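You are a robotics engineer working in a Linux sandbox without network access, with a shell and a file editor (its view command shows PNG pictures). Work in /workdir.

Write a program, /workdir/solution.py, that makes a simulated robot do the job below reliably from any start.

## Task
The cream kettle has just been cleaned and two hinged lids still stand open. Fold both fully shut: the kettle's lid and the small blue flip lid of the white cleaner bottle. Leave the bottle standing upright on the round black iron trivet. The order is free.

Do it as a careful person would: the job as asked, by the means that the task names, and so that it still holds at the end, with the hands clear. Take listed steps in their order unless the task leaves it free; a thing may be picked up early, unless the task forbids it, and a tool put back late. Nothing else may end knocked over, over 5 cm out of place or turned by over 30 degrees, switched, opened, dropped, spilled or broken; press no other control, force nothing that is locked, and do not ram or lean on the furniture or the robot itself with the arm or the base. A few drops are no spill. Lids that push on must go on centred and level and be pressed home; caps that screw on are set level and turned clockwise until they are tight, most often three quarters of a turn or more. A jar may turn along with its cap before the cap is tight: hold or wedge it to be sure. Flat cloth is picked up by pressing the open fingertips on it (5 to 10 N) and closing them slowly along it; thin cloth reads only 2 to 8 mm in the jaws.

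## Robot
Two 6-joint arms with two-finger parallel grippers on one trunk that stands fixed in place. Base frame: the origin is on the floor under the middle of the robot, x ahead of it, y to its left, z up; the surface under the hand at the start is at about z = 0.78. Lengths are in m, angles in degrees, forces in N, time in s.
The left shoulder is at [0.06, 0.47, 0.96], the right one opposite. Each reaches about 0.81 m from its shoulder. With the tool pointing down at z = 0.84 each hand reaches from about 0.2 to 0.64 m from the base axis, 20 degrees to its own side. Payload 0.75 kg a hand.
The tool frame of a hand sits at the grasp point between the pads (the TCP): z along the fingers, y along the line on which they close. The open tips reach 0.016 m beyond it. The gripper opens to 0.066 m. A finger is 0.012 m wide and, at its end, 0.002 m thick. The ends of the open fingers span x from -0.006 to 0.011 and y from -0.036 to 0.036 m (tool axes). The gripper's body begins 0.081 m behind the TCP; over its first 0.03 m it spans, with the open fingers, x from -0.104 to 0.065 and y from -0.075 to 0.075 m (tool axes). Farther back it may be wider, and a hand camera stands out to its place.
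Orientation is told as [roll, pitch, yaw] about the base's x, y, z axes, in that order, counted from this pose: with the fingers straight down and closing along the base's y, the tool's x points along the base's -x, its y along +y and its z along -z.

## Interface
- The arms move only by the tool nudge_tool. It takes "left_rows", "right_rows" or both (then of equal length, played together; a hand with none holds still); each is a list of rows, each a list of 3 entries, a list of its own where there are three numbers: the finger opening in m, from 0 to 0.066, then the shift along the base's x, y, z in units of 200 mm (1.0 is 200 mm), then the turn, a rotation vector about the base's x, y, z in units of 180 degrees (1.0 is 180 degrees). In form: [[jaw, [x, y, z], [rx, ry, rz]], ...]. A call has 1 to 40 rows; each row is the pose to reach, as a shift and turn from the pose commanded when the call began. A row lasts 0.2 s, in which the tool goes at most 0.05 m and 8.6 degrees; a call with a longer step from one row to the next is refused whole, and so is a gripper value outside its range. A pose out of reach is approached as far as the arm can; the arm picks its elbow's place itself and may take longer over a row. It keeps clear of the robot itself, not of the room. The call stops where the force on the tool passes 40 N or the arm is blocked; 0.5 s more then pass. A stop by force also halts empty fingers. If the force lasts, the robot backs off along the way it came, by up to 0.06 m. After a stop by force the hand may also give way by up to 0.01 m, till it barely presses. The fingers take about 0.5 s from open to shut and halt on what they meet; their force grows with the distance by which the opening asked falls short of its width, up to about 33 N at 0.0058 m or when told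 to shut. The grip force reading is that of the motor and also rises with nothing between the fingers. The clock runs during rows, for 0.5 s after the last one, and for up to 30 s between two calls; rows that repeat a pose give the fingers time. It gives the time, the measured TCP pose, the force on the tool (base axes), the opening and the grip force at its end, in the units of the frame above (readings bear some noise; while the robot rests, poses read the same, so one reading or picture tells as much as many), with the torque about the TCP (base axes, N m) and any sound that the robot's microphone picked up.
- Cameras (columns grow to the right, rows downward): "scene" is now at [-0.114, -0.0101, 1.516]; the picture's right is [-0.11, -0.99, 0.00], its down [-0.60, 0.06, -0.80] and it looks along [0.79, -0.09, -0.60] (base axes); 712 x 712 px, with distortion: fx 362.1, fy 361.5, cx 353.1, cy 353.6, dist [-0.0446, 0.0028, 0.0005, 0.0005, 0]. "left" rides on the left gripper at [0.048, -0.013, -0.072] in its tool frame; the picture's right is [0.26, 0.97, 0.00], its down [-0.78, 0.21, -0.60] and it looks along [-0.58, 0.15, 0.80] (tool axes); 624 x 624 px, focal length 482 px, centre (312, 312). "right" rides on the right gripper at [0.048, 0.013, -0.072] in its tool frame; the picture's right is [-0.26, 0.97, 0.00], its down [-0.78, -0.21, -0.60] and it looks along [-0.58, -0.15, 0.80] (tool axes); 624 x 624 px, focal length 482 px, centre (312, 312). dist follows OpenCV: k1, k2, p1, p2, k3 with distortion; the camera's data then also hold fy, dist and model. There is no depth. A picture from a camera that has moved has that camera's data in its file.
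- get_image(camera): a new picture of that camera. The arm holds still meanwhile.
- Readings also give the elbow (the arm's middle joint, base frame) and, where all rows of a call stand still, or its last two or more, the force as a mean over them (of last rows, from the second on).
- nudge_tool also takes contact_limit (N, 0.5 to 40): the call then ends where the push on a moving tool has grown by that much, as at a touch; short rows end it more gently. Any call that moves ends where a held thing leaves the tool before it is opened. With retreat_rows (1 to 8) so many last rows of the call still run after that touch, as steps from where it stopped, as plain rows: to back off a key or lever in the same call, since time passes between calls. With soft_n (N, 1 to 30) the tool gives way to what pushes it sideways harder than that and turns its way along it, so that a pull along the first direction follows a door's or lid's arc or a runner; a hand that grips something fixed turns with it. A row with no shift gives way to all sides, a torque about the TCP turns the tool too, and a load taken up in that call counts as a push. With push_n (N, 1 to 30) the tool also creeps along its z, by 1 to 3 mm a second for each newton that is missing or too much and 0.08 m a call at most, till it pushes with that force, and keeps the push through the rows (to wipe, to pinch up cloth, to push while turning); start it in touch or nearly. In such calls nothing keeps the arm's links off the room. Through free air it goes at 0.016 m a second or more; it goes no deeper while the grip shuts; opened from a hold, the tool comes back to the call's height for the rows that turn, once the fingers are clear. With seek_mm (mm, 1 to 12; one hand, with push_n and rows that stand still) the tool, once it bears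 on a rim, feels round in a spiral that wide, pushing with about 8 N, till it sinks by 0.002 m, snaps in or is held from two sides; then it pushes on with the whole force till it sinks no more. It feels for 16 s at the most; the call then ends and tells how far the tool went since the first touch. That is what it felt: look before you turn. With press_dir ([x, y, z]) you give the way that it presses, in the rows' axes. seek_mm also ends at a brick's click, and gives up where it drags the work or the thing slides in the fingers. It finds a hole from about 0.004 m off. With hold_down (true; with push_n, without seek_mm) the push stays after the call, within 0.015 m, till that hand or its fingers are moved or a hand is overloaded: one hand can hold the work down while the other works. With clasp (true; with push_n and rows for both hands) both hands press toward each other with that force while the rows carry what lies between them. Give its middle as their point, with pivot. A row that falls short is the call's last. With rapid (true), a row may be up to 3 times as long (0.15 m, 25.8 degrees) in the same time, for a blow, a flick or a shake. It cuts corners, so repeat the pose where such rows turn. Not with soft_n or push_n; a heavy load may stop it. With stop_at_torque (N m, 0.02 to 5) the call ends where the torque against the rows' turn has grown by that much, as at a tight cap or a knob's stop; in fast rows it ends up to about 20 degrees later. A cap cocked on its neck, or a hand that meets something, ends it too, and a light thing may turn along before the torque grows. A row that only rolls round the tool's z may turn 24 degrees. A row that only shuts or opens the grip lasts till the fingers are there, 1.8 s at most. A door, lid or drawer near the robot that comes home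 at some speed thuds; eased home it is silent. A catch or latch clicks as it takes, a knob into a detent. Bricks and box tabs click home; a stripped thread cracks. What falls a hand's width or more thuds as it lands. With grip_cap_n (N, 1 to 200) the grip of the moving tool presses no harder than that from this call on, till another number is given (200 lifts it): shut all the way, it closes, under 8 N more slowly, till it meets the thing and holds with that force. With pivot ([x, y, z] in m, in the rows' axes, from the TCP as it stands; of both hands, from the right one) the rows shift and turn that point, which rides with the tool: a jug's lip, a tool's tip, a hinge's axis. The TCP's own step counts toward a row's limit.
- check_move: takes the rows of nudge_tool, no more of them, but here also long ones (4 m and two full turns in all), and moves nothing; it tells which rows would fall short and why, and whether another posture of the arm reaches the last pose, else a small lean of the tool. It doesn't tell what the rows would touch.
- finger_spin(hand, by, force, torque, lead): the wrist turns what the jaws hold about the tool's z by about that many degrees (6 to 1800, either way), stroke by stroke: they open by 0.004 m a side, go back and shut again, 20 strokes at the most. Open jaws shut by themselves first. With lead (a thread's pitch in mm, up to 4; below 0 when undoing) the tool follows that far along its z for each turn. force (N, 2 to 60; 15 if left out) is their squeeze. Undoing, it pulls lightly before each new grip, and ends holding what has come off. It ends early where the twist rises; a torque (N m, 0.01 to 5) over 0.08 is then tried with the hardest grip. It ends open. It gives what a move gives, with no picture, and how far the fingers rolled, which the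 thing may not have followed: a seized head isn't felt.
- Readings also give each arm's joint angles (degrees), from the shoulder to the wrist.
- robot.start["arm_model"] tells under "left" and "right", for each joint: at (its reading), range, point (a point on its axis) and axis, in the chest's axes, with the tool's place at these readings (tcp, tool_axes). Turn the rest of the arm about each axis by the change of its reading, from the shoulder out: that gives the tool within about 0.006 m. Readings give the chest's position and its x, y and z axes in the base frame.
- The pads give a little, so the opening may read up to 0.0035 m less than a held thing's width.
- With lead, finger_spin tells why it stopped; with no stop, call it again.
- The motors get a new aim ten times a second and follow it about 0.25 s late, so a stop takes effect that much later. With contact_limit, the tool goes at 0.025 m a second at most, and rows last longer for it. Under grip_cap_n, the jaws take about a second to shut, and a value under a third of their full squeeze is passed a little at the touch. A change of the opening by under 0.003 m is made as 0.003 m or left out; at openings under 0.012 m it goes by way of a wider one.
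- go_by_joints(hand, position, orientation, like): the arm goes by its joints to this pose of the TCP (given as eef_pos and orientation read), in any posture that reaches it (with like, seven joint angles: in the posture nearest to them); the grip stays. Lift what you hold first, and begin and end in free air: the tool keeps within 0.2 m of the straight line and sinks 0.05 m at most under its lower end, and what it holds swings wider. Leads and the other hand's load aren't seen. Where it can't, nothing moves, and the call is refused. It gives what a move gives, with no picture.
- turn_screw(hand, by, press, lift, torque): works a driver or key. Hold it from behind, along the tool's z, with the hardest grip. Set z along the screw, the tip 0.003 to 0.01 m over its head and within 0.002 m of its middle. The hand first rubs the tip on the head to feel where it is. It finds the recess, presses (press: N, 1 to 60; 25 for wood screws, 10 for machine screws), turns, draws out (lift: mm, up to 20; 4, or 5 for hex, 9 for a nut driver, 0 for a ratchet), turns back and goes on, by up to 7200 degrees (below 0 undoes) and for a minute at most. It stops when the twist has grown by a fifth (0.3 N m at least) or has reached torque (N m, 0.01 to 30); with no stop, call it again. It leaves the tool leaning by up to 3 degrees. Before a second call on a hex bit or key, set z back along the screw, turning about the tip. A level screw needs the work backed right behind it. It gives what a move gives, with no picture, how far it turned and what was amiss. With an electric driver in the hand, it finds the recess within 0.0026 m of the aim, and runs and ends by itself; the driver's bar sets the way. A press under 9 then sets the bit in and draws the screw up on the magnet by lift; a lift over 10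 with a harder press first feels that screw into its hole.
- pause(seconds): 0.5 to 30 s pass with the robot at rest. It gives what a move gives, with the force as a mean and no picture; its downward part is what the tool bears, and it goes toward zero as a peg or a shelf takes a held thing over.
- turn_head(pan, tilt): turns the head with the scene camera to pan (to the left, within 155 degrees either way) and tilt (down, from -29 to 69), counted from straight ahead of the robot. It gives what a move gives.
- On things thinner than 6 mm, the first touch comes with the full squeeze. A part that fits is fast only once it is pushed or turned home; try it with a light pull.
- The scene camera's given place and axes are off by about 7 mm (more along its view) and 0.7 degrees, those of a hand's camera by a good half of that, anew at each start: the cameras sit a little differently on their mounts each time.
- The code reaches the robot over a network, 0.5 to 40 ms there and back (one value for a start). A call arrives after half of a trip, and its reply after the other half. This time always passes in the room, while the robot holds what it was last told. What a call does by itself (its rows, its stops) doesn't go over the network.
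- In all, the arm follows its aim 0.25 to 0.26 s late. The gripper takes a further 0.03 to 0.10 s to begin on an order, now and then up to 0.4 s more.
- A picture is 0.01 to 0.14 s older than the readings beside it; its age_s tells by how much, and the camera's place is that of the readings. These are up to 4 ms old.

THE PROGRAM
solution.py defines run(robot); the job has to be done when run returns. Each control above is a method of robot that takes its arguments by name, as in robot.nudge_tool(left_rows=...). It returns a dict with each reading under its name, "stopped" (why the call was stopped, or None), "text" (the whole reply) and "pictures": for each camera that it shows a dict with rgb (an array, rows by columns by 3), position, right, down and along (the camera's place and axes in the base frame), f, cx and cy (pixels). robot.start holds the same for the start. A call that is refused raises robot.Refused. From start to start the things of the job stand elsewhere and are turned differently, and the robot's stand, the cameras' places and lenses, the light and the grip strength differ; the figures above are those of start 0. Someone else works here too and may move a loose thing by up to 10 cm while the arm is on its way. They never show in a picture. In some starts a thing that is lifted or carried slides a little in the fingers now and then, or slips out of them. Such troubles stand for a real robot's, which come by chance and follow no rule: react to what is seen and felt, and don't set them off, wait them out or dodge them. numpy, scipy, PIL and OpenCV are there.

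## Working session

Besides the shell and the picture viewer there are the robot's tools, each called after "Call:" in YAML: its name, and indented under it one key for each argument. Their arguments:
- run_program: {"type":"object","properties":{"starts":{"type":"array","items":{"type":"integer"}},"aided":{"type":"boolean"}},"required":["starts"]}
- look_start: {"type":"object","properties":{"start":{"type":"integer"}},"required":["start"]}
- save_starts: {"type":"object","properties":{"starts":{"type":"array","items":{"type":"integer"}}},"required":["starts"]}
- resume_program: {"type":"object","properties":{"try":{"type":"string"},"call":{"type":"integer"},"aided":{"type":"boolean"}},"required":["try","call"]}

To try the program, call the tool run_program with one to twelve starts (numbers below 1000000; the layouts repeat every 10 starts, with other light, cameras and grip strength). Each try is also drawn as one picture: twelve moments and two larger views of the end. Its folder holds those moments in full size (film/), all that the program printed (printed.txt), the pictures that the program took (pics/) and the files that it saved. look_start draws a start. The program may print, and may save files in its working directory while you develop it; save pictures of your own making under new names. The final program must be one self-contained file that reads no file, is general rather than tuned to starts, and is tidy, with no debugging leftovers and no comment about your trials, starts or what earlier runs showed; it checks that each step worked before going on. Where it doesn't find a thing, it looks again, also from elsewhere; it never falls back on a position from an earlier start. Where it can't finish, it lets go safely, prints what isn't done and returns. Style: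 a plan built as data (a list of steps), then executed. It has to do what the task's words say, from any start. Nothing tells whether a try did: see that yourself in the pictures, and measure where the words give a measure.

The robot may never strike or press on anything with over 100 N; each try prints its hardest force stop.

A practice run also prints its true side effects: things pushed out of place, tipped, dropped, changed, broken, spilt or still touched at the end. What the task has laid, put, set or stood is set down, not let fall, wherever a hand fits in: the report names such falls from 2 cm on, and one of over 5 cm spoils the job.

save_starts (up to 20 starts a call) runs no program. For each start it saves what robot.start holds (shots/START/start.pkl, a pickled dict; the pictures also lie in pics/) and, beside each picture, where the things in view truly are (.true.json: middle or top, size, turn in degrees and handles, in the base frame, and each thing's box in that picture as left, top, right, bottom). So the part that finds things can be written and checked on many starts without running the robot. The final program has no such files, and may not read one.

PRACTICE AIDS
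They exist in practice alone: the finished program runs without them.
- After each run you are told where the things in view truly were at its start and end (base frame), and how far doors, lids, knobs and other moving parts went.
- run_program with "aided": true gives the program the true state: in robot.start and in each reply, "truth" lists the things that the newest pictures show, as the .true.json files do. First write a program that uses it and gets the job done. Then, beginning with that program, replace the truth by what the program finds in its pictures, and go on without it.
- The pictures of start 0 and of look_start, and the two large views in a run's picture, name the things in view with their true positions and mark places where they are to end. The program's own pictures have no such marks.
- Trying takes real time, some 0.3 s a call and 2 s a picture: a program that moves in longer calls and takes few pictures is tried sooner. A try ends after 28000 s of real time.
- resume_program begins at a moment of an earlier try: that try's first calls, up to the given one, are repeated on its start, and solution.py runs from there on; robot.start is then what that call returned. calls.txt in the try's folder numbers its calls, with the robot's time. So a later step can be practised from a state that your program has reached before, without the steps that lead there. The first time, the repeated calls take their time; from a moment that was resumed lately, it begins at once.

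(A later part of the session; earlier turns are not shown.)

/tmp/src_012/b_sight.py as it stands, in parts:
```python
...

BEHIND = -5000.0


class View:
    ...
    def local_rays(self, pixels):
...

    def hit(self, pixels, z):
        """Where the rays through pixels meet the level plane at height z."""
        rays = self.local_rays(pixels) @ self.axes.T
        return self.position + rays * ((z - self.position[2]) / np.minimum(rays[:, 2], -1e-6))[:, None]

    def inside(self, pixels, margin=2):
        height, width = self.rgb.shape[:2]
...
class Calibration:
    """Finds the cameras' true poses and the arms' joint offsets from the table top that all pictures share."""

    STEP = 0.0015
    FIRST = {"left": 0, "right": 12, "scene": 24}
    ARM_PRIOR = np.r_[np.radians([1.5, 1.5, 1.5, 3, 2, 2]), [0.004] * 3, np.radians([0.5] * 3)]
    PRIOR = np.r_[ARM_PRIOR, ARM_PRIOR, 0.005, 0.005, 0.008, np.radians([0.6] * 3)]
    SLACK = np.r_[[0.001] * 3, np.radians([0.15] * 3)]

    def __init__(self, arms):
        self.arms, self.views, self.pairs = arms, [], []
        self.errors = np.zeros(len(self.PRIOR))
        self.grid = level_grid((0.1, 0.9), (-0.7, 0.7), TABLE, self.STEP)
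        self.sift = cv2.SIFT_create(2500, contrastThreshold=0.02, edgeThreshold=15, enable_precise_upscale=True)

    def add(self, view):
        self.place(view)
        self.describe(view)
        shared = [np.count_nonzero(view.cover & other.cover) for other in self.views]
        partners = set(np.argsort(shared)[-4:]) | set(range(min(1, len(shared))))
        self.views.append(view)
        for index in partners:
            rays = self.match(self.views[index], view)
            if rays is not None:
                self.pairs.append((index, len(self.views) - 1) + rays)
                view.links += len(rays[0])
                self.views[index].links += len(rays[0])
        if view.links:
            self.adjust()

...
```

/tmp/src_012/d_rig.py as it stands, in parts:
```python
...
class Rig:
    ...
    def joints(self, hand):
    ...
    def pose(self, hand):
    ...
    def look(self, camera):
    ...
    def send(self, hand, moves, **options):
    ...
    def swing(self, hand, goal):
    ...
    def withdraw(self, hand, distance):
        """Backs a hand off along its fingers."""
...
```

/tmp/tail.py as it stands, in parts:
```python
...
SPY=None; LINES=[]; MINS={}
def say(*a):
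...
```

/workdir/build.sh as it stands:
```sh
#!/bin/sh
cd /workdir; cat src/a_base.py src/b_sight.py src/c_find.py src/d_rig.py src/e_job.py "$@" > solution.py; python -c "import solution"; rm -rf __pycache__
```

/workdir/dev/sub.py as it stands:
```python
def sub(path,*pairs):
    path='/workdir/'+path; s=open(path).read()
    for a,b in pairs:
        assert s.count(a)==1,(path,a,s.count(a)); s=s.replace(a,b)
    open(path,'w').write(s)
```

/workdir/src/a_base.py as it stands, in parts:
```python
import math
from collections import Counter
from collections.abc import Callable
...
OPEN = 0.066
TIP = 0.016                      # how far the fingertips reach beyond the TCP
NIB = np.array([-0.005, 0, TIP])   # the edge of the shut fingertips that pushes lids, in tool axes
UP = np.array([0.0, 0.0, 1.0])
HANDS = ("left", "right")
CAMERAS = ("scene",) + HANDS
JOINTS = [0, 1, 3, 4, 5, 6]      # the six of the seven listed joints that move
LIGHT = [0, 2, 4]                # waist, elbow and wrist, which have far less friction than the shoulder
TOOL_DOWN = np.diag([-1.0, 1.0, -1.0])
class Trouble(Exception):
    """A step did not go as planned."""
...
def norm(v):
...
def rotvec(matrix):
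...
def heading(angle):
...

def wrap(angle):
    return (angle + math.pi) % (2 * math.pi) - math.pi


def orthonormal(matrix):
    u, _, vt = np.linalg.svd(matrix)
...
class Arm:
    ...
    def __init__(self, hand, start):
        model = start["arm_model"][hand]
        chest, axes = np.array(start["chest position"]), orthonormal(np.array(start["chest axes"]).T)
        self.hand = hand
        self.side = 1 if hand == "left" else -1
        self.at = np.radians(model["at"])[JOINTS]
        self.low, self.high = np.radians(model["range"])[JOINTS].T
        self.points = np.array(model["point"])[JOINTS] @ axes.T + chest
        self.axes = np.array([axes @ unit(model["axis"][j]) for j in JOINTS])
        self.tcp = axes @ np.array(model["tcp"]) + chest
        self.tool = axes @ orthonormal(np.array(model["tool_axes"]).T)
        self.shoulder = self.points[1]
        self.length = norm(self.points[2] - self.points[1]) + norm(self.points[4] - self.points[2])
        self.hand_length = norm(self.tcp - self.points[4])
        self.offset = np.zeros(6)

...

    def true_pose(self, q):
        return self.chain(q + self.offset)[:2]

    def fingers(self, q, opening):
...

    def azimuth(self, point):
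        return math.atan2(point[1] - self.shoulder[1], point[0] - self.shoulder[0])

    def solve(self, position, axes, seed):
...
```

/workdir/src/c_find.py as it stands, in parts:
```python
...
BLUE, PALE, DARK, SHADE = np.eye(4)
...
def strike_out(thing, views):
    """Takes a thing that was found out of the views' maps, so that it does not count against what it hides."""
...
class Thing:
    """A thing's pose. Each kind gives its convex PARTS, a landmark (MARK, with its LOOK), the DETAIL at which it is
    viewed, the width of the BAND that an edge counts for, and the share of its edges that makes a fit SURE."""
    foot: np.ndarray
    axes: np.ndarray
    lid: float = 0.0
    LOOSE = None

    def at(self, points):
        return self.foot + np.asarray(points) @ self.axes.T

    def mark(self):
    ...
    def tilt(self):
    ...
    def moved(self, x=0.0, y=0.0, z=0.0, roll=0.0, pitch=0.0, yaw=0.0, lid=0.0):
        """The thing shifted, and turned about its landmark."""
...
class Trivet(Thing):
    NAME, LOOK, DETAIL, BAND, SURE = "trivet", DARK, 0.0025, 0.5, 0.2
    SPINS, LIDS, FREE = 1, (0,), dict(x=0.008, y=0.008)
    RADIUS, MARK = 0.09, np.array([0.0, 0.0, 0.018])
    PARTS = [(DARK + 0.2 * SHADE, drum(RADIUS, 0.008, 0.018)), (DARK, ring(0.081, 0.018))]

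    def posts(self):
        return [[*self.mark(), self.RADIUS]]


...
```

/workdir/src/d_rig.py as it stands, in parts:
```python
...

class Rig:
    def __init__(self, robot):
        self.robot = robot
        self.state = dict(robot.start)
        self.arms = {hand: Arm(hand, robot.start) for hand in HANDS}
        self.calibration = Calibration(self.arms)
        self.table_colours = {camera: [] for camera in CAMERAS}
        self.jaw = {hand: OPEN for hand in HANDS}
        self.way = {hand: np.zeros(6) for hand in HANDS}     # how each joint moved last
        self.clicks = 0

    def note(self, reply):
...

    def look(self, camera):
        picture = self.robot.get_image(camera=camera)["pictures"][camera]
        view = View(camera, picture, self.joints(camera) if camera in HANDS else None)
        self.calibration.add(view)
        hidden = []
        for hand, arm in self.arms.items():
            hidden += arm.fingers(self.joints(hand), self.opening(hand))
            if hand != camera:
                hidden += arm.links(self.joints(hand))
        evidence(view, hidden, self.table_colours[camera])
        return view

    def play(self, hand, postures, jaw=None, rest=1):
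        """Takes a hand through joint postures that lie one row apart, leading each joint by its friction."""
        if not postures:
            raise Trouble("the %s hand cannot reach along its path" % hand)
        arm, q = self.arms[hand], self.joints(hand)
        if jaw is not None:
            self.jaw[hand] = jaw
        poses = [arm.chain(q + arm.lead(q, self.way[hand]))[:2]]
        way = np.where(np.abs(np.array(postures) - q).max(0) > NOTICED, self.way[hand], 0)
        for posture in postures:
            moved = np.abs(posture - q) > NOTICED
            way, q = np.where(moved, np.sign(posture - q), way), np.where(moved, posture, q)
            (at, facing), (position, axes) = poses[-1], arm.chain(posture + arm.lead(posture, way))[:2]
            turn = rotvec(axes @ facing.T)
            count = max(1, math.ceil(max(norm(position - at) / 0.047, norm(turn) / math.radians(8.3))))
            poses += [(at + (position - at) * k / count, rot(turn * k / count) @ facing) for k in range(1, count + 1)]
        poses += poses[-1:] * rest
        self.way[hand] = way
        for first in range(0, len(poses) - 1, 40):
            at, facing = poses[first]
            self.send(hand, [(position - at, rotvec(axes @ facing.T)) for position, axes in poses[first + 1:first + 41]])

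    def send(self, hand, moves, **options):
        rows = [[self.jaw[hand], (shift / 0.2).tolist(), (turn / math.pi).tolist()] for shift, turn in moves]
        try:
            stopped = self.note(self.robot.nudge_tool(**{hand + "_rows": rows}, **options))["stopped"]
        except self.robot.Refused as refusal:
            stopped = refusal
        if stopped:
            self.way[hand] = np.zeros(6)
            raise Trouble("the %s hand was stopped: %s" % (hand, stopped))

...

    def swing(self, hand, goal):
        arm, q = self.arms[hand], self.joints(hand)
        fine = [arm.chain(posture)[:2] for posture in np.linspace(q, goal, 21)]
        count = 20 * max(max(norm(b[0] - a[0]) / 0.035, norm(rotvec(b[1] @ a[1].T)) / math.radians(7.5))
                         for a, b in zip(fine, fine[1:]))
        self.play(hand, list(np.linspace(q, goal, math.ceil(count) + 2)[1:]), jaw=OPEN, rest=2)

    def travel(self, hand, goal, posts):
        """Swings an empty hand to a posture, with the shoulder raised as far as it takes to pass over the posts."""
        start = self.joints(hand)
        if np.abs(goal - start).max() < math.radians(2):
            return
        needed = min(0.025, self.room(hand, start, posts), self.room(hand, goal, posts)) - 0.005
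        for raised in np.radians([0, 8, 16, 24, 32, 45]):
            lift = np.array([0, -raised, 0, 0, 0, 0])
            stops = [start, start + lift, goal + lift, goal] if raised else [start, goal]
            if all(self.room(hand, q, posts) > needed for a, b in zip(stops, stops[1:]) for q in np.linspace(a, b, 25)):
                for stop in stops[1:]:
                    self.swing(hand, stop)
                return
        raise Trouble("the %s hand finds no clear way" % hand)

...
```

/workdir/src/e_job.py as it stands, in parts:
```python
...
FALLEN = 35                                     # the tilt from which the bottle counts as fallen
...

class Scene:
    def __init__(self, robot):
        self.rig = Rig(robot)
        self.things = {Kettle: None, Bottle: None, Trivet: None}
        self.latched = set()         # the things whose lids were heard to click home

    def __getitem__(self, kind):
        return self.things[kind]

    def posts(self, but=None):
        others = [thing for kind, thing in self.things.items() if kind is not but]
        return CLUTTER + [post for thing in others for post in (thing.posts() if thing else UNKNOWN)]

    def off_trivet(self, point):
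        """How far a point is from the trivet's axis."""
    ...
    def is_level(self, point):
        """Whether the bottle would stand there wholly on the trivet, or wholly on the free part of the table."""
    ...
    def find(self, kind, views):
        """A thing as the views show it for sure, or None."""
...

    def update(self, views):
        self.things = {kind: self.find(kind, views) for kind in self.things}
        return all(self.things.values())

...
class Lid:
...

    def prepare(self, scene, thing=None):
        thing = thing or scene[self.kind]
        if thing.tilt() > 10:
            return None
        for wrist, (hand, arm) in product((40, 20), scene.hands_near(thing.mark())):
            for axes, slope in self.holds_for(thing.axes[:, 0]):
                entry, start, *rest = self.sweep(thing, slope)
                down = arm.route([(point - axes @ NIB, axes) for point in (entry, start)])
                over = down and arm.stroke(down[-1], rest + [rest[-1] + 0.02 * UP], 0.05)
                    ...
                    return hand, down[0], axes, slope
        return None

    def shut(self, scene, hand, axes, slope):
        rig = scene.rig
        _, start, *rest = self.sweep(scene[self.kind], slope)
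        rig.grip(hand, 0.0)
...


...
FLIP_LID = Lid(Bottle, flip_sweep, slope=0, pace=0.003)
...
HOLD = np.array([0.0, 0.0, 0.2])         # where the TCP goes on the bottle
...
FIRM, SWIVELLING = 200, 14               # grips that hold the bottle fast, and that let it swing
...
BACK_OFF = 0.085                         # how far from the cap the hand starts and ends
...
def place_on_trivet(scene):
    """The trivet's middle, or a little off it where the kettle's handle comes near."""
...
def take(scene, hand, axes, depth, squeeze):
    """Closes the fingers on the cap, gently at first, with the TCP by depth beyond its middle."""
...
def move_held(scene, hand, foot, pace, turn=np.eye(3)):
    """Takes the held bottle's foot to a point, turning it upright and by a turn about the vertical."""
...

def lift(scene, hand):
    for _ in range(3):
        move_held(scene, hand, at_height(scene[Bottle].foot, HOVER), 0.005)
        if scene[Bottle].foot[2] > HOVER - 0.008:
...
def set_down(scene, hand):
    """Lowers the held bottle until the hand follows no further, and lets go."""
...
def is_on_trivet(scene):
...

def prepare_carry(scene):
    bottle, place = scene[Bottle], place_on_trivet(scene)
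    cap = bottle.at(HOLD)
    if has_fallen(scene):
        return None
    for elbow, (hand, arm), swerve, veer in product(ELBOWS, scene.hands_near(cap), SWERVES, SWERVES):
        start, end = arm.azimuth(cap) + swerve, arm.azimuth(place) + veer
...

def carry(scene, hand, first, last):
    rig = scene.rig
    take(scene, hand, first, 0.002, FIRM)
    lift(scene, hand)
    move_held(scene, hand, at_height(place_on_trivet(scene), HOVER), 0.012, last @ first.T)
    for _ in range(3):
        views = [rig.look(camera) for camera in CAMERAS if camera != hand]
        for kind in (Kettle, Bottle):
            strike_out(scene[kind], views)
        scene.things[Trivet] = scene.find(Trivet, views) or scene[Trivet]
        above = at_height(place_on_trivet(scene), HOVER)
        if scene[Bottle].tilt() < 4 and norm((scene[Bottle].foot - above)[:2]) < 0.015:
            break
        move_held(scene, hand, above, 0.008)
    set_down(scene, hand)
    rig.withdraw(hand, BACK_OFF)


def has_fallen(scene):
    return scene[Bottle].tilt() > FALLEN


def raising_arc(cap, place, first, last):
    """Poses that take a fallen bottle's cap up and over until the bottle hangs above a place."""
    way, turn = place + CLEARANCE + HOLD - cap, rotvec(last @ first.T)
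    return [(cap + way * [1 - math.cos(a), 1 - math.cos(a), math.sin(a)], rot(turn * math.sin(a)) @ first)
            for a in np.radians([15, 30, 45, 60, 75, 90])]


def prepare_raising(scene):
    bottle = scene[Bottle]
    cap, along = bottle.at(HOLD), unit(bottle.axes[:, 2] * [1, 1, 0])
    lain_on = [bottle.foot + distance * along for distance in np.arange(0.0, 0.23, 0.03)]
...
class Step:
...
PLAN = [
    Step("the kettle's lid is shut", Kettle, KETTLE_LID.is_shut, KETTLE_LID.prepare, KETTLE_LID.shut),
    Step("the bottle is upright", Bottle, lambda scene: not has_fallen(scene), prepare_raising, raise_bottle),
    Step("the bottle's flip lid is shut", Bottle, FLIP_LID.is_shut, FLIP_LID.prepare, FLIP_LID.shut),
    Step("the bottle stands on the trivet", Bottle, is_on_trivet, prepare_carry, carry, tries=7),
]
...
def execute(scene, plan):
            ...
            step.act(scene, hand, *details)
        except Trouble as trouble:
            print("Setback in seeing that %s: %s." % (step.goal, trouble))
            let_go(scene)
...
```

View /workdir/runs/017_start53/film.png

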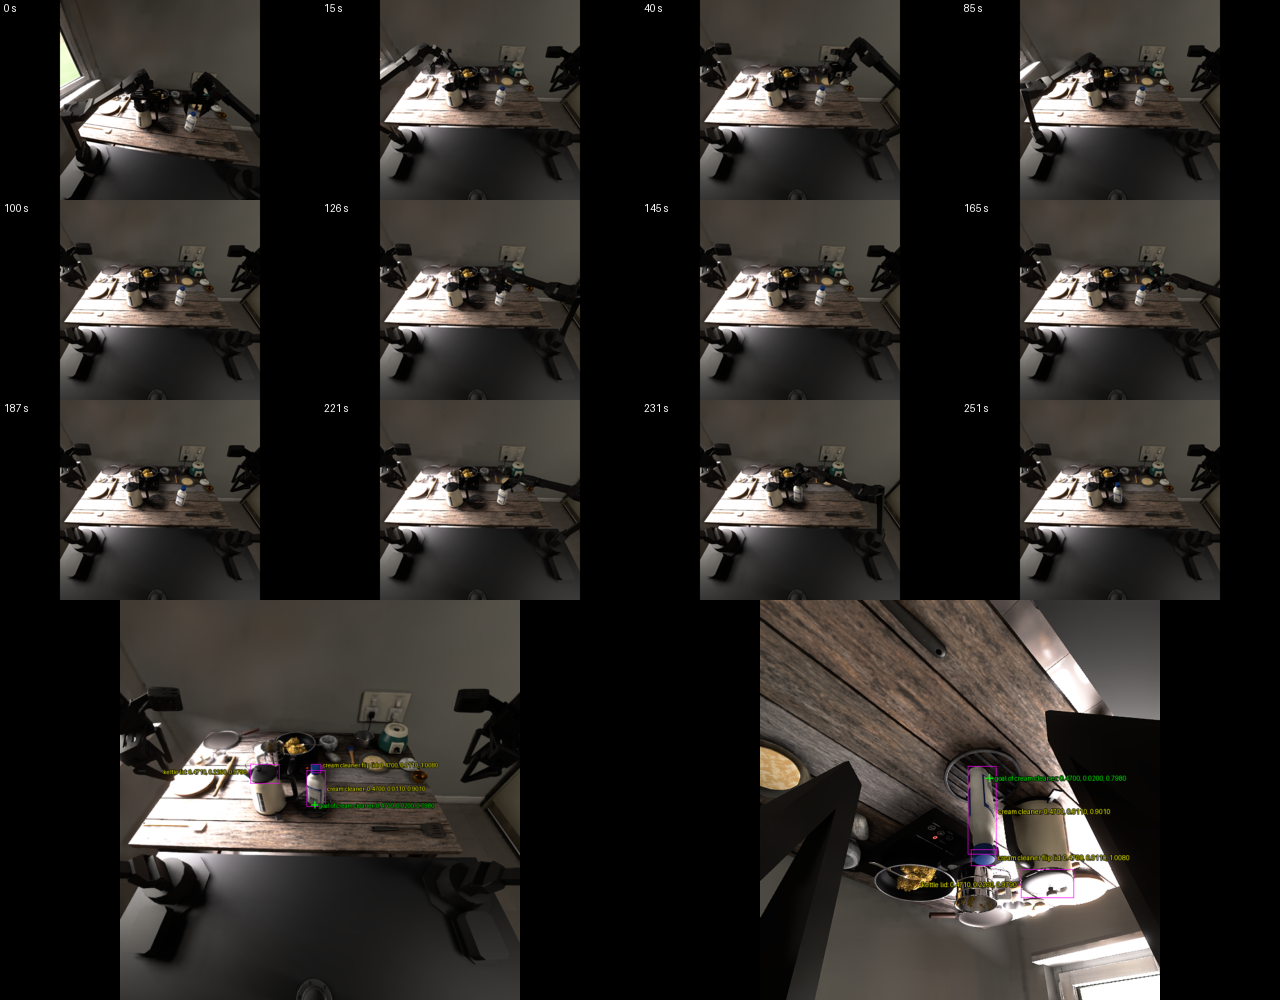

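```bash
cd /workdir; cat > dev/stage_move.py <<'E'


# ---- staging: each thing is once believed to be 5-10 cm from where it is ----
_ns2=next_step; DONE=[]
def next_step(scene,plan,tried):
    rng=np.random.default_rng(len(DONE)+int(abs(SPY.start['left_force'][1]*1000+SPY.start['right_force'][0]*77+SPY.start['left_eef_pos'][0]*1e4)))
    todo=[s for s in plan if not s.done(scene)]
    if todo:
        key=todo[0].goal; kind=todo[0].kind
        if key in DONE and 'trivet' in key: key,kind='trivet',Trivet
        if key not in DONE:
            DONE.append(key); true=scene[kind]
            for _ in range(50):
                d=rng.uniform(0.05,0.1)*heading(rng.uniform(0,6.28)); scene.things[kind]=true.moved(x=d[0],y=d[1]); f=scene[kind].foot
                ok={Kettle:norm(f-scene[Trivet].foot)>0.19, Trivet:norm(f-scene[Kettle].foot)>0.2 and norm((f-scene[Bottle].foot)[:2])>0.14,
                    Bottle:scene.is_level(f) and scene.off_trivet(f)>0.1}[kind]
                if ok and f[0]<0.53 and todo[0].prepare(scene): break
            else: scene.things[kind]=true; d=0*d
            say('STAGED MOVE',kind.NAME,d)
    return _ns2(scene,plan,tried)
_run2=run
def run(robot):
    DONE.clear(); _run2(robot)
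E
cat dev/spy.py dev/stage_move.py > /tmp/tail.py; ./build.sh /tmp/tail.py
```

```text
(no output)
```

Call:
run_program:
  starts: [60,61,62,64,65,68]
  aided: true

```text
start 60: the program ran to its end; ended at 307 s after 110 calls; force stops 0; side effects: none; picture: runs/018_start60/film.png
truly, at the start (base frame, m): kettle lid middle [0.471, 0.177, 1.036], turned to 82.0 degrees (shut 0.0, open 82.0); cream cleaner flip lid middle [0.5, -0.196, 1.002], turned to 120.0 degrees (shut 0.0, open 150.0); cream cleaner middle [0.482, -0.224, 0.883], turned -33.0 degrees; trivet top [0.47, 0.02, 0.798], turned -90.0 degrees; wooden spatula middle [0.33, 0.65, 0.786], turned -90.0 degrees
truly, at the end (base frame, m): kettle lid middle [0.471, 0.227, 0.979], turned to -0.0 degrees (shut 0.0, open 82.0); cream cleaner flip lid middle [0.473, 0.008, 1.008], turned to -0.0 degrees (shut 0.0, open 150.0); cream cleaner middle [0.473, 0.008, 0.901], turned -12.0 degrees; trivet top [0.47, 0.02, 0.798], turned -90.0 degrees
truly, parts that move: kettle lid turns from 0 (shut) to 82 (open) degrees: 82 at the start, -0 to 82 on the way, -0 at the end; cream cleaner flip lid turns from 0 (shut) to 150 (open) degrees: 120 at the start, -0 to 120 on the way, -0 at the end; kettle switch turns from 0 (shut) to 14 (open) degrees: 0 at the start, 0 to 0 on the way, 0 at the end; hob minus key slides from 0 (shut) to 2 (open) mm: -0 at the start, -0 to -0 on the way, -0 at the end; hob plus key slides from 0 (shut) to 2 (open) mm: -0 at the start, -0 to -0 on the way, -0 at the end; hob power key slides from 0 (shut) to 2 (open) mm: -0 at the start, -0 to -0 on the way, -0 at the end
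Setback in seeing that the kettle's lid is shut: the kettle is not where it was.
Setback in seeing that the bottle's flip lid is shut: the bottle is not where it was.
Setback in seeing that the bottle stands on the trivet: the bottle is not where it was.
The job is done.

start 61: the program ran to its end; ended at 298 s after 110 calls; force stops 0; side effects: none; picture: runs/018_start61/film.png
truly, at the start (base frame, m): kettle lid middle [0.471, 0.127, 1.036], turned to 82.0 degrees (shut 0.0, open 82.0); cream cleaner flip lid middle [0.286, -0.23, 1.002], turned to 120.0 degrees (shut 0.0, open 150.0); cream cleaner middle [0.319, -0.227, 0.883], turned 94.0 degrees; trivet top [0.47, -0.03, 0.798], turned -90.0 degrees; wooden spatula middle [0.33, 0.6, 0.786], turned -90.0 degrees; trivet middle [0.47, -0.03, 0.789], turned -90.0 degrees
truly, at the end (base frame, m): kettle lid middle [0.471, 0.176, 0.979], turned to -0.0 degrees (shut 0.0, open 82.0); cream cleaner flip lid middle [0.475, -0.038, 1.008], turned to -0.0 degrees (shut 0.0, open 150.0); cream cleaner middle [0.475, -0.038, 0.901], turned 94.0 degrees; trivet top [0.47, -0.03, 0.798], turned -90.0 degrees
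truly, parts that move: kettle lid turns from 0 (shut) to 82 (open) degrees: 82 at the start, -0 to 82 on the way, -0 at the end; cream cleaner flip lid turns from 0 (shut) to 150 (open) degrees: 120 at the start, -0 to 120 on the way, -0 at the end; kettle switch turns from 0 (shut) to 14 (open) degrees: 0 at the start, 0 to 0 on the way, 0 at the end; hob minus key slides from 0 (shut) to 2 (open) mm: -0 at the start, -0 to -0 on the way, -0 at the end; hob plus key slides from 0 (shut) to 2 (open) mm: -0 at the start, -0 to -0 on the way, -0 at the end; hob power key slides from 0 (shut) to 2 (open) mm: -0 at the start, -0 to -0 on the way, -0 at the end
Setback in seeing that the kettle's lid is shut: the kettle is not where it was.
Setback in seeing that the bottle's flip lid is shut: the bottle is not where it was.
Setback in seeing that the bottle stands on the trivet: the bottle is not where it was.
The job is done.

start 62: the program ran to its end; ended at 314 s after 116 calls; force stops 0; side effects: none; picture: runs/018_start62/film.png
truly, at the start (base frame, m): kettle lid middle [0.471, 0.077, 1.036], turned to 82.0 degrees (shut 0.0, open 82.0); cream cleaner flip lid middle [0.466, -0.327, 1.002], turned to 120.0 degrees (shut 0.0, open 150.0); cream cleaner middle [0.482, -0.297, 0.883], turned 152.0 degrees; trivet top [0.456, -0.131, 0.798], turned 6.0 degrees; wooden spatula middle [0.33, 0.55, 0.786], turned -90.0 degrees; trivet middle [0.456, -0.131, 0.789], turned 6.0 degrees
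truly, at the end (base frame, m): kettle lid middle [0.471, 0.126, 0.979], turned to -0.0 degrees (shut 0.0, open 82.0); cream cleaner flip lid middle [0.445, -0.122, 1.008], turned to -0.0 degrees (shut 0.0, open 150.0); cream cleaner middle [0.445, -0.122, 0.901], turned 176.0 degrees; trivet top [0.456, -0.131, 0.798], turned 6.0 degrees
truly, parts that move: kettle lid turns from 0 (shut) to 82 (open) degrees: 82 at the start, -0 to 82 on the way, -0 at the end; cream cleaner flip lid turns from 0 (shut) to 150 (open) degrees: 120 at the start, -0 to 120 on the way, -0 at the end; kettle switch turns from 0 (shut) to 14 (open) degrees: 0 at the start, 0 to 0 on the way, 0 at the end; hob power key slides from 0 (shut) to 2 (open) mm: -0 at the start, -0 to -0 on the way, -0 at the end; hob plus key slides from 0 (shut) to 2 (open) mm: -0 at the start, -0 to -0 on the way, -0 at the end; hob minus key slides from 0 (shut) to 2 (open) mm: -0 at the start, -0 to -0 on the way, -0 at the end
Setback in seeing that the kettle's lid is shut: the kettle is not where it was.
Setback in seeing that the bottle's flip lid is shut: the bottle is not where it was.
Setback in seeing that the bottle stands on the trivet: the bottle is not where it was.
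The job is done.

start 64: the program ran to its end; ended at 304 s after 111 calls; force stops 0; side effects: none; picture: runs/018_start64/film.png
truly, at the start (base frame, m): kettle lid middle [0.521, 0.127, 1.036], turned to 82.0 degrees (shut 0.0, open 82.0); cream cleaner flip lid middle [0.394, -0.186, 1.002], turned to 120.0 degrees (shut 0.0, open 150.0); cream cleaner middle [0.366, -0.204, 0.883], turned -57.0 degrees; trivet top [0.52, -0.03, 0.798], turned -90.0 degrees; wooden spatula middle [0.38, 0.6, 0.786], turned -90.0 degrees
truly, at the end (base frame, m): kettle lid middle [0.521, 0.176, 0.979], turned to -0.0 degrees (shut 0.0, open 82.0); cream cleaner flip lid middle [0.516, -0.039, 1.008], turned to -0.0 degrees (shut 0.0, open 150.0); cream cleaner middle [0.516, -0.039, 0.901], turned -52.0 degrees; trivet top [0.52, -0.03, 0.798], turned -90.0 degrees
truly, parts that move: kettle lid turns from 0 (shut) to 82 (open) degrees: 82 at the start, -0 to 82 on the way, -0 at the end; cream cleaner flip lid turns from 0 (shut) to 150 (open) degrees: 120 at the start, -0 to 120 on the way, -0 at the end; kettle switch turns from 0 (shut) to 14 (open) degrees: 0 at the start, 0 to 0 on the way, 0 at the end; hob minus key slides from 0 (shut) to 2 (open) mm: -0 at the start, -0 to -0 on the way, -0 at the end; hob plus key slides from 0 (shut) to 2 (open) mm: -0 at the start, -0 to -0 on the way, -0 at the end; hob power key slides from 0 (shut) to 2 (open) mm: -0 at the start, -0 to -0 on the way, -0 at the end
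Setback in seeing that the kettle's lid is shut: the kettle is not where it was.
Setback in seeing that the bottle's flip lid is shut: the bottle is not where it was.
Setback in seeing that the bottle stands on the trivet: the bottle is not where it was.
The job is done.

start 65: the program ran to its end; ended at 309 s after 114 calls; force stops 0; side effects: none; picture: runs/018_start65/film.png
truly, at the start (base frame, m): kettle lid middle [0.471, 0.177, 1.036], turned to 82.0 degrees (shut 0.0, open 82.0); cream cleaner flip lid middle [0.488, -0.168, 1.002], turned to 120.0 degrees (shut 0.0, open 150.0); cream cleaner middle [0.475, -0.137, 0.883], turned -157.0 degrees; trivet top [0.47, 0.02, 0.798], turned -90.0 degrees; wooden spatula middle [0.33, 0.65, 0.786], turned -90.0 degrees; trivet middle [0.47, 0.02, 0.789], turned -90.0 degrees
truly, at the end (base frame, m): kettle lid middle [0.471, 0.226, 0.979], turned to -0.0 degrees (shut 0.0, open 82.0); cream cleaner flip lid middle [0.461, 0.012, 1.008], turned to -0.0 degrees (shut 0.0, open 150.0); cream cleaner middle [0.461, 0.012, 0.901], turned -139.0 degrees; trivet top [0.47, 0.02, 0.798], turned -90.0 degrees
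truly, parts that move: kettle lid turns from 0 (shut) to 82 (open) degrees: 82 at the start, -0 to 82 on the way, -0 at the end; cream cleaner flip lid turns from 0 (shut) to 150 (open) degrees: 120 at the start, -0 to 120 on the way, -0 at the end; kettle switch turns from 0 (shut) to 14 (open) degrees: 0 at the start, 0 to 0 on the way, 0 at the end; hob minus key slides from 0 (shut) to 2 (open) mm: -0 at the start, -0 to -0 on the way, -0 at the end; hob plus key slides from 0 (shut) to 2 (open) mm: -0 at the start, -0 to -0 on the way, -0 at the end; hob power key slides from 0 (shut) to 2 (open) mm: -0 at the start, -0 to -0 on the way, -0 at the end
Setback in seeing that the kettle's lid is shut: the kettle is not where it was.
Setback in seeing that the bottle's flip lid is shut: the bottle is not where it was.
Setback in seeing that the bottle stands on the trivet: the bottle is not where it was.
The job is done.

start 68: the program ran to its end; ended at 307 s after 110 calls; force stops 0; side effects: none; picture: runs/018_start68/film.png
truly, at the start (base frame, m): kettle lid middle [0.521, 0.177, 1.036], turned to 82.0 degrees (shut 0.0, open 82.0); cream cleaner flip lid middle [0.468, -0.151, 1.002], turned to 120.0 degrees (shut 0.0, open 150.0); cream cleaner middle [0.5, -0.16, 0.883], turned 74.0 degrees; trivet top [0.52, 0.02, 0.798], turned -90.0 degrees; wooden spatula middle [0.38, 0.65, 0.786], turned -90.0 degrees
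truly, at the end (base frame, m): kettle lid middle [0.521, 0.227, 0.979], turned to -0.0 degrees (shut 0.0, open 82.0); cream cleaner flip lid middle [0.512, 0.01, 1.008], turned to -0.0 degrees (shut 0.0, open 150.0); cream cleaner middle [0.511, 0.01, 0.901], turned 90.0 degrees; trivet top [0.52, 0.02, 0.798], turned -90.0 degrees
truly, parts that move: kettle lid turns from 0 (shut) to 82 (open) degrees: 82 at the start, -0 to 82 on the way, -0 at the end; cream cleaner flip lid turns from 0 (shut) to 150 (open) degrees: 120 at the start, -0 to 120 on the way, -0 at the end; kettle switch turns from 0 (shut) to 14 (open) degrees: 0 at the start, 0 to 0 on the way, 0 at the end; hob minus key slides from 0 (shut) to 2 (open) mm: -0 at the start, -0 to -0 on the way, -0 at the end; hob plus key slides from 0 (shut) to 2 (open) mm: -0 at the start, -0 to -0 on the way, -0 at the end; hob power key slides from 0 (shut) to 2 (open) mm: -0 at the start, -0 to -0 on the way, -0 at the end
Setback in seeing that the kettle's lid is shut: the kettle is not where it was.
Setback in seeing that the bottle's flip lid is shut: the bottle is not where it was.
Setback in seeing that the bottle stands on the trivet: the bottle is not where it was.
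The job is done.
```

```bash
cd /workdir; cat > dev/stage_via.py <<'E'


# ---- staging: the flip lid counts as out of reach on the table ----
def via_prepare(scene):
    return FLIP_LID.prepare(scene) if is_on_trivet(scene) else None
PLAN[2]=Step(PLAN[2].goal,Bottle,FLIP_LID.is_shut,via_prepare,FLIP_LID.shut)
E
cat dev/spy.py dev/stage_via.py > /tmp/tail.py; ./build.sh /tmp/tail.py
```

```text
(no output)
```

Call:
run_program:
  starts: [70,74]
  aided: true

```text
start 70: the program ran to its end; ended at 198 s after 81 calls; force stops 0; side effects: none; picture: runs/019_start70/film.png
truly, at the start (base frame, m): kettle lid middle [0.471, 0.177, 1.036], turned to 82.0 degrees (shut 0.0, open 82.0); cream cleaner flip lid middle [0.5, -0.196, 1.002], turned to 120.0 degrees (shut 0.0, open 150.0); cream cleaner middle [0.482, -0.224, 0.883], turned -33.0 degrees; trivet top [0.47, 0.02, 0.798], turned -90.0 degrees; wooden spatula middle [0.33, 0.65, 0.786], turned -90.0 degrees; turner middle [0.33, -0.4, 0.79], turned -90.0 degrees; kettle middle [0.47, 0.198, 0.878], turned -90.0 degrees
truly, at the end (base frame, m): kettle lid middle [0.471, 0.226, 0.979], turned to -0.0 degrees (shut 0.0, open 82.0); cream cleaner flip lid middle [0.463, 0.005, 1.008], turned to -0.0 degrees (shut 0.0, open 150.0); cream cleaner middle [0.463, 0.005, 0.901], turned -13.0 degrees; trivet top [0.47, 0.02, 0.798], turned -90.0 degrees
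truly, parts that move: kettle lid turns from 0 (shut) to 82 (open) degrees: 82 at the start, -0 to 82 on the way, -0 at the end; cream cleaner flip lid turns from 0 (shut) to 150 (open) degrees: 120 at the start, -0 to 120.2 on the way, -0 at the end; kettle switch turns from 0 (shut) to 14 (open) degrees: 0 at the start, 0 to 0 on the way, 0 at the end; hob minus key slides from 0 (shut) to 2 (open) mm: -0 at the start, -0 to -0 on the way, -0 at the end; hob plus key slides from 0 (shut) to 2 (open) mm: -0 at the start, -0 to -0 on the way, -0 at the end; hob power key slides from 0 (shut) to 2 (open) mm: -0 at the start, -0 to -0 on the way, -0 at the end
The job is done.

start 74: the program ran to its end; ended at 208 s after 82 calls; force stops 0; side effects: none; picture: runs/019_start74/film.png
truly, at the start (base frame, m): kettle lid middle [0.521, 0.127, 1.036], turned to 82.0 degrees (shut 0.0, open 82.0); cream cleaner flip lid middle [0.394, -0.186, 1.002], turned to 120.0 degrees (shut 0.0, open 150.0); cream cleaner middle [0.366, -0.204, 0.883], turned -57.0 degrees; trivet top [0.52, -0.03, 0.798], turned -90.0 degrees; wooden spatula middle [0.38, 0.6, 0.786], turned -90.0 degrees
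truly, at the end (base frame, m): kettle lid middle [0.521, 0.176, 0.979], turned to -0.0 degrees (shut 0.0, open 82.0); cream cleaner flip lid middle [0.517, -0.04, 1.008], turned to -0.0 degrees (shut 0.0, open 150.0); cream cleaner middle [0.517, -0.04, 0.901], turned -5.0 degrees; trivet top [0.52, -0.03, 0.798], turned -90.0 degrees
truly, parts that move: kettle lid turns from 0 (shut) to 82 (open) degrees: 82 at the start, -0 to 82 on the way, -0 at the end; cream cleaner flip lid turns from 0 (shut) to 150 (open) degrees: 120 at the start, -0 to 120.2 on the way, -0 at the end; kettle switch turns from 0 (shut) to 14 (open) degrees: 0 at the start, 0 to 0 on the way, 0 at the end; hob minus key slides from 0 (shut) to 2 (open) mm: -0 at the start, -0 to -0 on the way, -0 at the end; hob plus key slides from 0 (shut) to 2 (open) mm: -0 at the start, -0 to -0 on the way, -0 at the end; hob power key slides from 0 (shut) to 2 (open) mm: -0 at the start, -0 to -0 on the way, -0 at the end
The job is done.
```

```bash
cd /workdir; ./build.sh; cd dev; cat t20.py; echo ----; cat t26.py; grep -l "trivet NONE" ../runs/01[2-9]*/notes.txt
```

```text
import sys,time
exec(''.join(open('/workdir/src/%s.py'%n).read() for n in 'a_base b_sight c_find d_rig e_job'.split()))
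from util import load
np.set_printoptions(precision=3,suppress=True,linewidth=200)
exec(open('replay.py').read().split('def true_things')[1].split('def diff')[0].join(['def true_things','']))
class R: pass
rng=np.random.default_rng(int(sys.argv[1])); C=Counter()
for s in range(10):
    d,t=load(s); r=R(); r.start=d; sc=Scene(r)
    K,T,B=true_things(t); sc.things={Kettle:K,Trivet:T,Bottle:B}
    if not KETTLE_LID.prepare(sc): print(s,'KETTLE infeasible')
    K.lid=0
    for k in range(12):
        b=B
        while k:
            a=rng.uniform(0,6.3); d=rng.uniform(.05,.1); b=B.moved(x=d*math.cos(a),y=d*math.sin(a),yaw=rng.uniform(0,6.3))
            if norm(b.foot-T.foot)>0.135: break
        sc.things[Bottle]=b; t0=time.time(); tag='%d %s %.0f'%(s,b.foot[:2],math.degrees(math.atan2(b.axes[1,0],b.axes[0,0])))
        p=FLIP_LID.prepare(sc)
        if p:
            b=Bottle(b.foot,b.axes,0); sc.things[Bottle]=b; c=prepare_carry(sc); C['direct',bool(c)]+=1
            if not c: print(tag,'no carry')
        else:
            c=prepare_carry(sc); p=None
            if c:
                sc.things[Bottle]=Bottle(place_on_trivet(sc),c[3]@c[2].T@b.axes,120); p=FLIP_LID.prepare(sc)
            C['via trivet',bool(c),bool(p)]+=1; print(tag,'no flip; carry',bool(c),'flip then',p and (p[0],round(math.degrees(p[3]))),'%.1fs'%(time.time()-t0))
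    for k in range(10):
        a=rng.uniform(0,6.3); f=B.foot+(T.foot-B.foot)*rng.uniform(0,.6)+0.025*UP
        sc.things[Bottle]=b=Bottle(f,rot_z(a)@rot([0,math.pi/2,0]),0); t0=time.time()
        if gap(np.array([b.at([0,0,z]) for z in (.1,.2)]),0.03,K.posts())<0: continue
        p=prepare_raising(sc); C['raise',bool(p)]+=1
        if not p and len(sys.argv)>2: print(s,'no raising',f[:2],b.mark()[:2],'%.1fs'%(time.time()-t0))
print(C)
----
import sys,time
exec(open('t20.py').read().split('for s in range(10)')[0])
for s in range(10):
    d,t=load(s); r=R(); r.start=d; sc=Scene(r)
    K,T,B=true_things(t); K.lid=0; sc.things={Kettle:K,Trivet:T,Bottle:Bottle(B.foot,B.axes,0)}
    c=prepare_carry(sc); print(s,'carry',c[0],np.degrees(c[1]).round(),'lean %.0f'%math.degrees(math.acos(-c[2][2,2])))
    u=unit((B.foot-T.foot)*[1,1,0]); a0=math.atan2(u[1],u[0])
    for k in range(8):
        a=a0+rng.normal()*0.6; f=T.foot+u*rng.uniform(.1,.17)+0.023*UP+rng.normal(size=3)*[.015,.015,0]
        sc.things[Bottle]=b=Bottle(f,rot_z(a)@rot([0,math.pi/2,0]),0); t0=time.time()
        p=prepare_raising(sc); C['raise',bool(p)]+=1
        if not p: print('   ',s,'no raising',f[:2],b.mark()[:2],'%.1fs'%(time.time()-t0))
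print(C)
```

```bash
cd /workdir/dev; (timeout 550 python t20.py 5 > /tmp/a.txt 2>&1 &) ; timeout 550 python t20.py 6 > /tmp/b.txt 2>&1; sleep 15; cat /tmp/a.txt /tmp/b.txt
```

```text
1 [ 0.246 -0.291] 2 no carry
2 [ 0.542 -0.296] -175 no flip; carry True flip then ('right', 14) 0.5s
3 [ 0.51  -0.167] -150 no flip; carry True flip then ('left', 4) 0.2s
5 [ 0.527 -0.112] 179 no flip; carry True flip then ('left', -3) 0.5s
5 [ 0.531 -0.162] -152 no flip; carry True flip then ('left', 5) 0.2s
7 [ 0.517 -0.288] -160 no flip; carry True flip then ('right', 12) 0.8s
8 [ 0.595 -0.146] 150 no flip; carry False flip then None 7.7s
9 [ 0.522 -0.181] -132 no flip; carry True flip then ('left', -5) 0.2s
Counter({('direct', True): 112, ('raise', True): 70, ('raise', False): 25, ('via trivet', True, True): 6, ('direct', False): 1, ('via trivet', False, False): 1})
0 [ 0.52  -0.187] -176 no flip; carry True flip then ('left', 4) 0.5s
0 [ 0.581 -0.218] 176 no flip; carry True flip then ('left', 5) 0.3s
7 [ 0.531 -0.232] -156 no flip; carry True flip then ('right', 13) 0.8s
8 [ 0.48 -0.22] -156 no flip; carry True flip then ('left', -3) 5.7s
9 [ 0.518 -0.24 ] -151 no flip; carry True flip then ('left', 1) 0.2s
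Counter({('direct', True): 115, ('raise', True): 55, ('raise', False): 35, ('via trivet', True, True): 5})
```

```bash
cd /workdir; cat > /tmp/ed.py <<'E'
exec(open('dev/sub.py').read())
sub('src/a_base.py',
('import math\nfrom collections import Counter','''"""Shuts the kettle's lid and the cleaner bottle's flip lid, and stands the bottle on the trivet.

The robot first looks at the table from many sides. The grain that the pictures share calibrates the cameras and the
arms, and outline models fitted to the pictures give the poses of kettle, bottle and trivet. It then works through
PLAN: each step is prepared from what is seen, confirmed from close by, carried out, and checked with the hands clear.
"""

import math
from collections import Counter'''),
('''TIP = 0.016                      # how far the fingertips reach beyond the TCP
NIB = np.array([-0.005, 0, TIP])   # the edge of the shut fingertips that pushes lids, in tool axes
''','''TIP = 0.016                         # how far the fingertips reach beyond the TCP
NIB = np.array([-0.005, 0, TIP])    # the edge of the shut fingertips that pushes lids, in tool axes
'''),
('JOINTS = [0, 1, 3, 4, 5, 6]      #','JOINTS = [0, 1, 3, 4, 5, 6]         #'),
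('LIGHT = [0, 2, 4]                #','LIGHT = [0, 2, 4]                   #'),
('        self.hand = hand\n',''),
('''    def true_pose(self, q):
''','''    def true_pose(self, q):
        """TCP and tool axes as they truly lie at the joint readings q."""
'''),
('''    def azimuth(self, point):
''','''    def azimuth(self, point):
        """The heading from the shoulder to a point."""
'''),
)
sub('src/b_sight.py',
('BEHIND = -5000.0\n','BEHIND = -5000.0     # stands for the pixels of points behind a camera\n'),
('''    def add(self, view):
''','''    def add(self, view):
        """Matches a new view to those that share most of the table with it, and adjusts all of them."""
'''),
('''    FIRST = {"left": 0, "right": 12, "scene": 24}
''','''    FIRST = {"left": 0, "right": 12, "scene": 24}    # where a camera's errors begin: joint offsets, then its mount
'''),
)
sub('src/c_find.py',
('''    """A thing's pose. Each kind gives its convex PARTS, a landmark (MARK, with its LOOK), the DETAIL at which it is
    viewed, the width of the BAND that an edge counts for, and the share of its edges that makes a fit SURE."""
''','''    """A thing's pose, and the angle by which its lid stands open.

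    Each kind gives its convex PARTS, a landmark (MARK), and its LID with the lid's HINGE and LOOK. For fitting it gives
    the DETAIL at which it is viewed, the width of the BAND that an edge counts for, the share of its edges that makes a
    fit SURE, how many SPINS and which LIDS angles to try, and what is FREE to change while it stands or is LOOSE.
    """
'''),
('''    NAME, LOOK, DETAIL, BAND, SURE = "trivet", DARK, 0.0025, 0.5, 0.2
''','''    """A round grate on low feet."""
    NAME, DETAIL, BAND, SURE = "trivet", 0.0025, 0.5, 0.2
'''),
)
sub('src/d_rig.py',
('''class Rig:
    def __init__''','''class Rig:
    """The robot's latest readings, its calibration and its basic moves."""

    def __init__'''),
('''    def look(self, camera):
''','''    def look(self, camera):
        """A new calibrated view, with the robot's own parts masked out."""
'''),
('''            at, facing = poses[first]
            self.send(hand, [(position - at, rotvec(axes @ facing.T)) for position, axes in poses[first + 1:first + 41]])
''','''            (at, facing), *rows = poses[first:first + 41]
            self.send(hand, [(position - at, rotvec(axes @ facing.T)) for position, axes in rows])
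'''),
('''    def send(self, hand, moves, **options):
''','''    def send(self, hand, moves, **options):
        """Plays shifts and turns as the rows of one call, which has to run to its end."""
'''),
('''    def swing(self, hand, goal):
''','''    def swing(self, hand, goal):
        """Takes an open hand to a posture with all joints moving evenly."""
'''),
('''        start = self.joints(hand)
        if np.abs(goal''','''        start = self.joints(hand)
        if goal is None:
            raise Trouble("the %s hand cannot reach where it is to go" % hand)
        if np.abs(goal'''),
)
sub('src/e_job.py',
('''class Scene:
    def __init__''','''class Scene:
    """The things as last seen, by their kinds."""

    def __init__'''),
('''    def posts(self, but=None):
''','''    def posts(self, but=None):
        """Upright cylinders that the hands have to keep clear of."""
'''),
('''    def update(self, views):
''','''    def update(self, views):
        """Finds all things anew; returns whether none is missing."""
'''),
('''    def prepare(self, scene, thing=None):
''','''    def prepare(self, scene, thing=None):
        """The hand, first posture, tool axes and slope with which the lid can be swept shut, or None."""
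'''),
('''    def shut(self, scene, hand, axes, slope):
''','''    def shut(self, scene, hand, axes, slope):
        """Sweeps the lid over, and presses on it lightly until its catch clicks."""
'''),
('''def lift(scene, hand):
''','''def lift(scene, hand):
    """Raises the held bottle just high enough to pass over the trivet's rim."""
'''),
('''def prepare_carry(scene):
    bottle, place = scene[Bottle], place_on_trivet(scene)
    cap = bottle.at(HOLD)
    if has_fallen(scene):
        return None
''','''def has_fallen(scene):
    return scene[Bottle].tilt() > FALLEN


def prepare_carry(scene):
    """The hand, first posture, and first and last tool axes with which the bottle can be carried, or None."""
    if has_fallen(scene):
        return None
    bottle, place = scene[Bottle], place_on_trivet(scene)
    cap = bottle.at(HOLD)
'''),
('''def has_fallen(scene):
    return scene[Bottle].tilt() > FALLEN


def raising_arc''','''def raising_arc'''),
('''def carry(scene, hand, first, last):
    rig = scene.rig
    take(scene, hand, first, 0.002, FIRM)
''','''def check_trivet(scene, hand):
    """Finds the trivet anew, past the bottle that a hand holds over it."""
    views = [scene.rig.look(camera) for camera in CAMERAS if camera != hand]
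    for kind in (Kettle, Bottle):
        strike_out(scene[kind], views)
    trivet = scene.find(Trivet, views)
    if trivet is None:
        raise Trouble("the trivet is not to be seen")
    scene.things[Trivet] = trivet


def carry(scene, hand, first, last):
    """Takes the bottle by its cap, carries it low and stands it on the trivet."""
    take(scene, hand, first, 0.002, FIRM)
'''),
('''        views = [rig.look(camera) for camera in CAMERAS if camera != hand]
        for kind in (Kettle, Bottle):
            strike_out(scene[kind], views)
        scene.things[Trivet] = scene.find(Trivet, views) or scene[Trivet]
''','''        check_trivet(scene, hand)
'''),
('''        move_held(scene, hand, above, 0.008)
    set_down(scene, hand)
    rig.withdraw(hand, BACK_OFF)
''','''        move_held(scene, hand, above, 0.008)
    set_down(scene, hand)
    scene.rig.withdraw(hand, BACK_OFF)
'''),
('''def prepare_raising(scene):
''','''def prepare_raising(scene):
    """The hand, first posture, first and last tool axes and place for raising a fallen bottle, or None."""
'''),
('''    except Trouble as trouble:
        print("Cannot go on''','''    except (Trouble, robot.Refused, np.linalg.LinAlgError, cv2.error) as trouble:
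        print("Cannot go on'''),
)
E
python /tmp/ed.py && ./build.sh && awk 'length>120{print FILENAME":"FNR": "length}' solution.py; wc -l solution.py
python - <<'E'
import ast,re,collections
src=open('/workdir/solution.py').read(); t=ast.parse(src)
defs=set()
for n in ast.walk(t):
    if isinstance(n,(ast.FunctionDef,ast.ClassDef)): defs.add(n.name)
    if isinstance(n,ast.Name) and isinstance(n.ctx,ast.Store): defs.add(n.id)
    if isinstance(n,ast.Attribute) and isinstance(n.ctx,ast.Store): defs.add(n.attr)
    if isinstance(n,ast.alias): defs.add((n.asname or n.name).split('.')[0])
    if isinstance(n,ast.arg): defs.add(n.arg)
used={n.id for n in ast.walk(t) if isinstance(n,ast.Name) and isinstance(n.ctx,ast.Load)}|{n.attr for n in ast.walk(t) if isinstance(n,ast.Attribute) and isinstance(n.ctx,ast.Load)}
print('unused',defs-used)
for f in ast.walk(t):
    if isinstance(f,ast.FunctionDef):
        st={n.id for n in ast.walk(f) if isinstance(n,ast.Name) and isinstance(n.ctx,ast.Store)}|{a.arg for a in f.args.args}
        ld={n.id for n in ast.walk(f) if isinstance(n,ast.Name) and isinstance(n.ctx,ast.Load)}
        if st-ld-{'_','self'}: print(f.name,st-ld)
print(re.findall(r'.*(?:truth|open\(|pickle|trial|earlier run|start \d).*',src))
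E
```

```text
1336 solution.py
unused {'run', '__getitem__', 'hit', 'wrap', '__init__', '_'}
[]
```

```bash
cd /workdir; cat > /tmp/ed.py <<'E'
exec(open('dev/sub.py').read())
sub('src/a_base.py',('''def wrap(angle):
    return (angle + math.pi) % (2 * math.pi) - math.pi


''',''))
sub('src/b_sight.py',('''    def hit(self, pixels, z):
        """Where the rays through pixels meet the level plane at height z."""
        rays = self.local_rays(pixels) @ self.axes.T
        return self.position + rays * ((z - self.position[2]) / np.minimum(rays[:, 2], -1e-6))[:, None]

''',''))
E
python /tmp/ed.py && ./build.sh && head -30 solution.py && tail -32 solution.py && md5sum solution.py && cp solution.py dev/final_candidate.py
```

```text
"""Shuts the kettle's lid and the cleaner bottle's flip lid, and stands the bottle on the trivet.

The robot first looks at the table from many sides. The grain that the pictures share calibrates the cameras and the
arms, and outline models fitted to the pictures give the poses of kettle, bottle and trivet. It then works through
PLAN: each step is prepared from what is seen, confirmed from close by, carried out, and checked with the hands clear.
"""

import math
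from collections import Counter
from collections.abc import Callable
from contextlib import suppress
from dataclasses import dataclass
from itertools import product

import cv2
import numpy as np
from scipy.optimize import minimize
from scipy.spatial.transform import Rotation

TABLE = 0.78
OPEN = 0.066
TIP = 0.016                         # how far the fingertips reach beyond the TCP
NIB = np.array([-0.005, 0, TIP])    # the edge of the shut fingertips that pushes lids, in tool axes
UP = np.array([0.0, 0.0, 1.0])
HANDS = ("left", "right")
CAMERAS = ("scene",) + HANDS
JOINTS = [0, 1, 3, 4, 5, 6]         # the six of the seven listed joints that move
LIGHT = [0, 2, 4]                   # waist, elbow and wrist, which have far less friction than the shoulder
TOOL_DOWN = np.diag([-1.0, 1.0, -1.0])

    for step in plan:
        if tried[step] < step.tries and not step.done(scene) and (prepared := step.prepare(scene)):
            return step, *prepared
    return None


def execute(scene, plan):
    """Works through the plan, looking after each try how things stand."""
    tried = Counter()
    scene.survey()
    while chosen := next_step(scene, plan, tried):
        step, hand, posture, *details = chosen
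        tried[step] += 1
        try:
            scene.rig.travel(hand, posture, scene.posts())
            scene.confirm(step.kind, hand)
            step.act(scene, hand, *details)
        except Trouble as trouble:
            print("Setback in seeing that %s: %s." % (step.goal, trouble))
            let_go(scene)
        scene.review()


def run(robot):
    scene = Scene(robot)
    try:
        execute(scene, PLAN)
    except (Trouble, robot.Refused, np.linalg.LinAlgError, cv2.error) as trouble:
        print("Cannot go on: %s." % trouble)
        let_go(scene)
    left_undone = [step.goal for step in PLAN if not (all(scene.things.values()) and step.done(scene))]
    print("Not seen to be done: %s." % "; ".join(left_undone) if left_undone else "The job is done.")
ccb3b82ea6d135695b8e3c941f3009c8  solution.py
```

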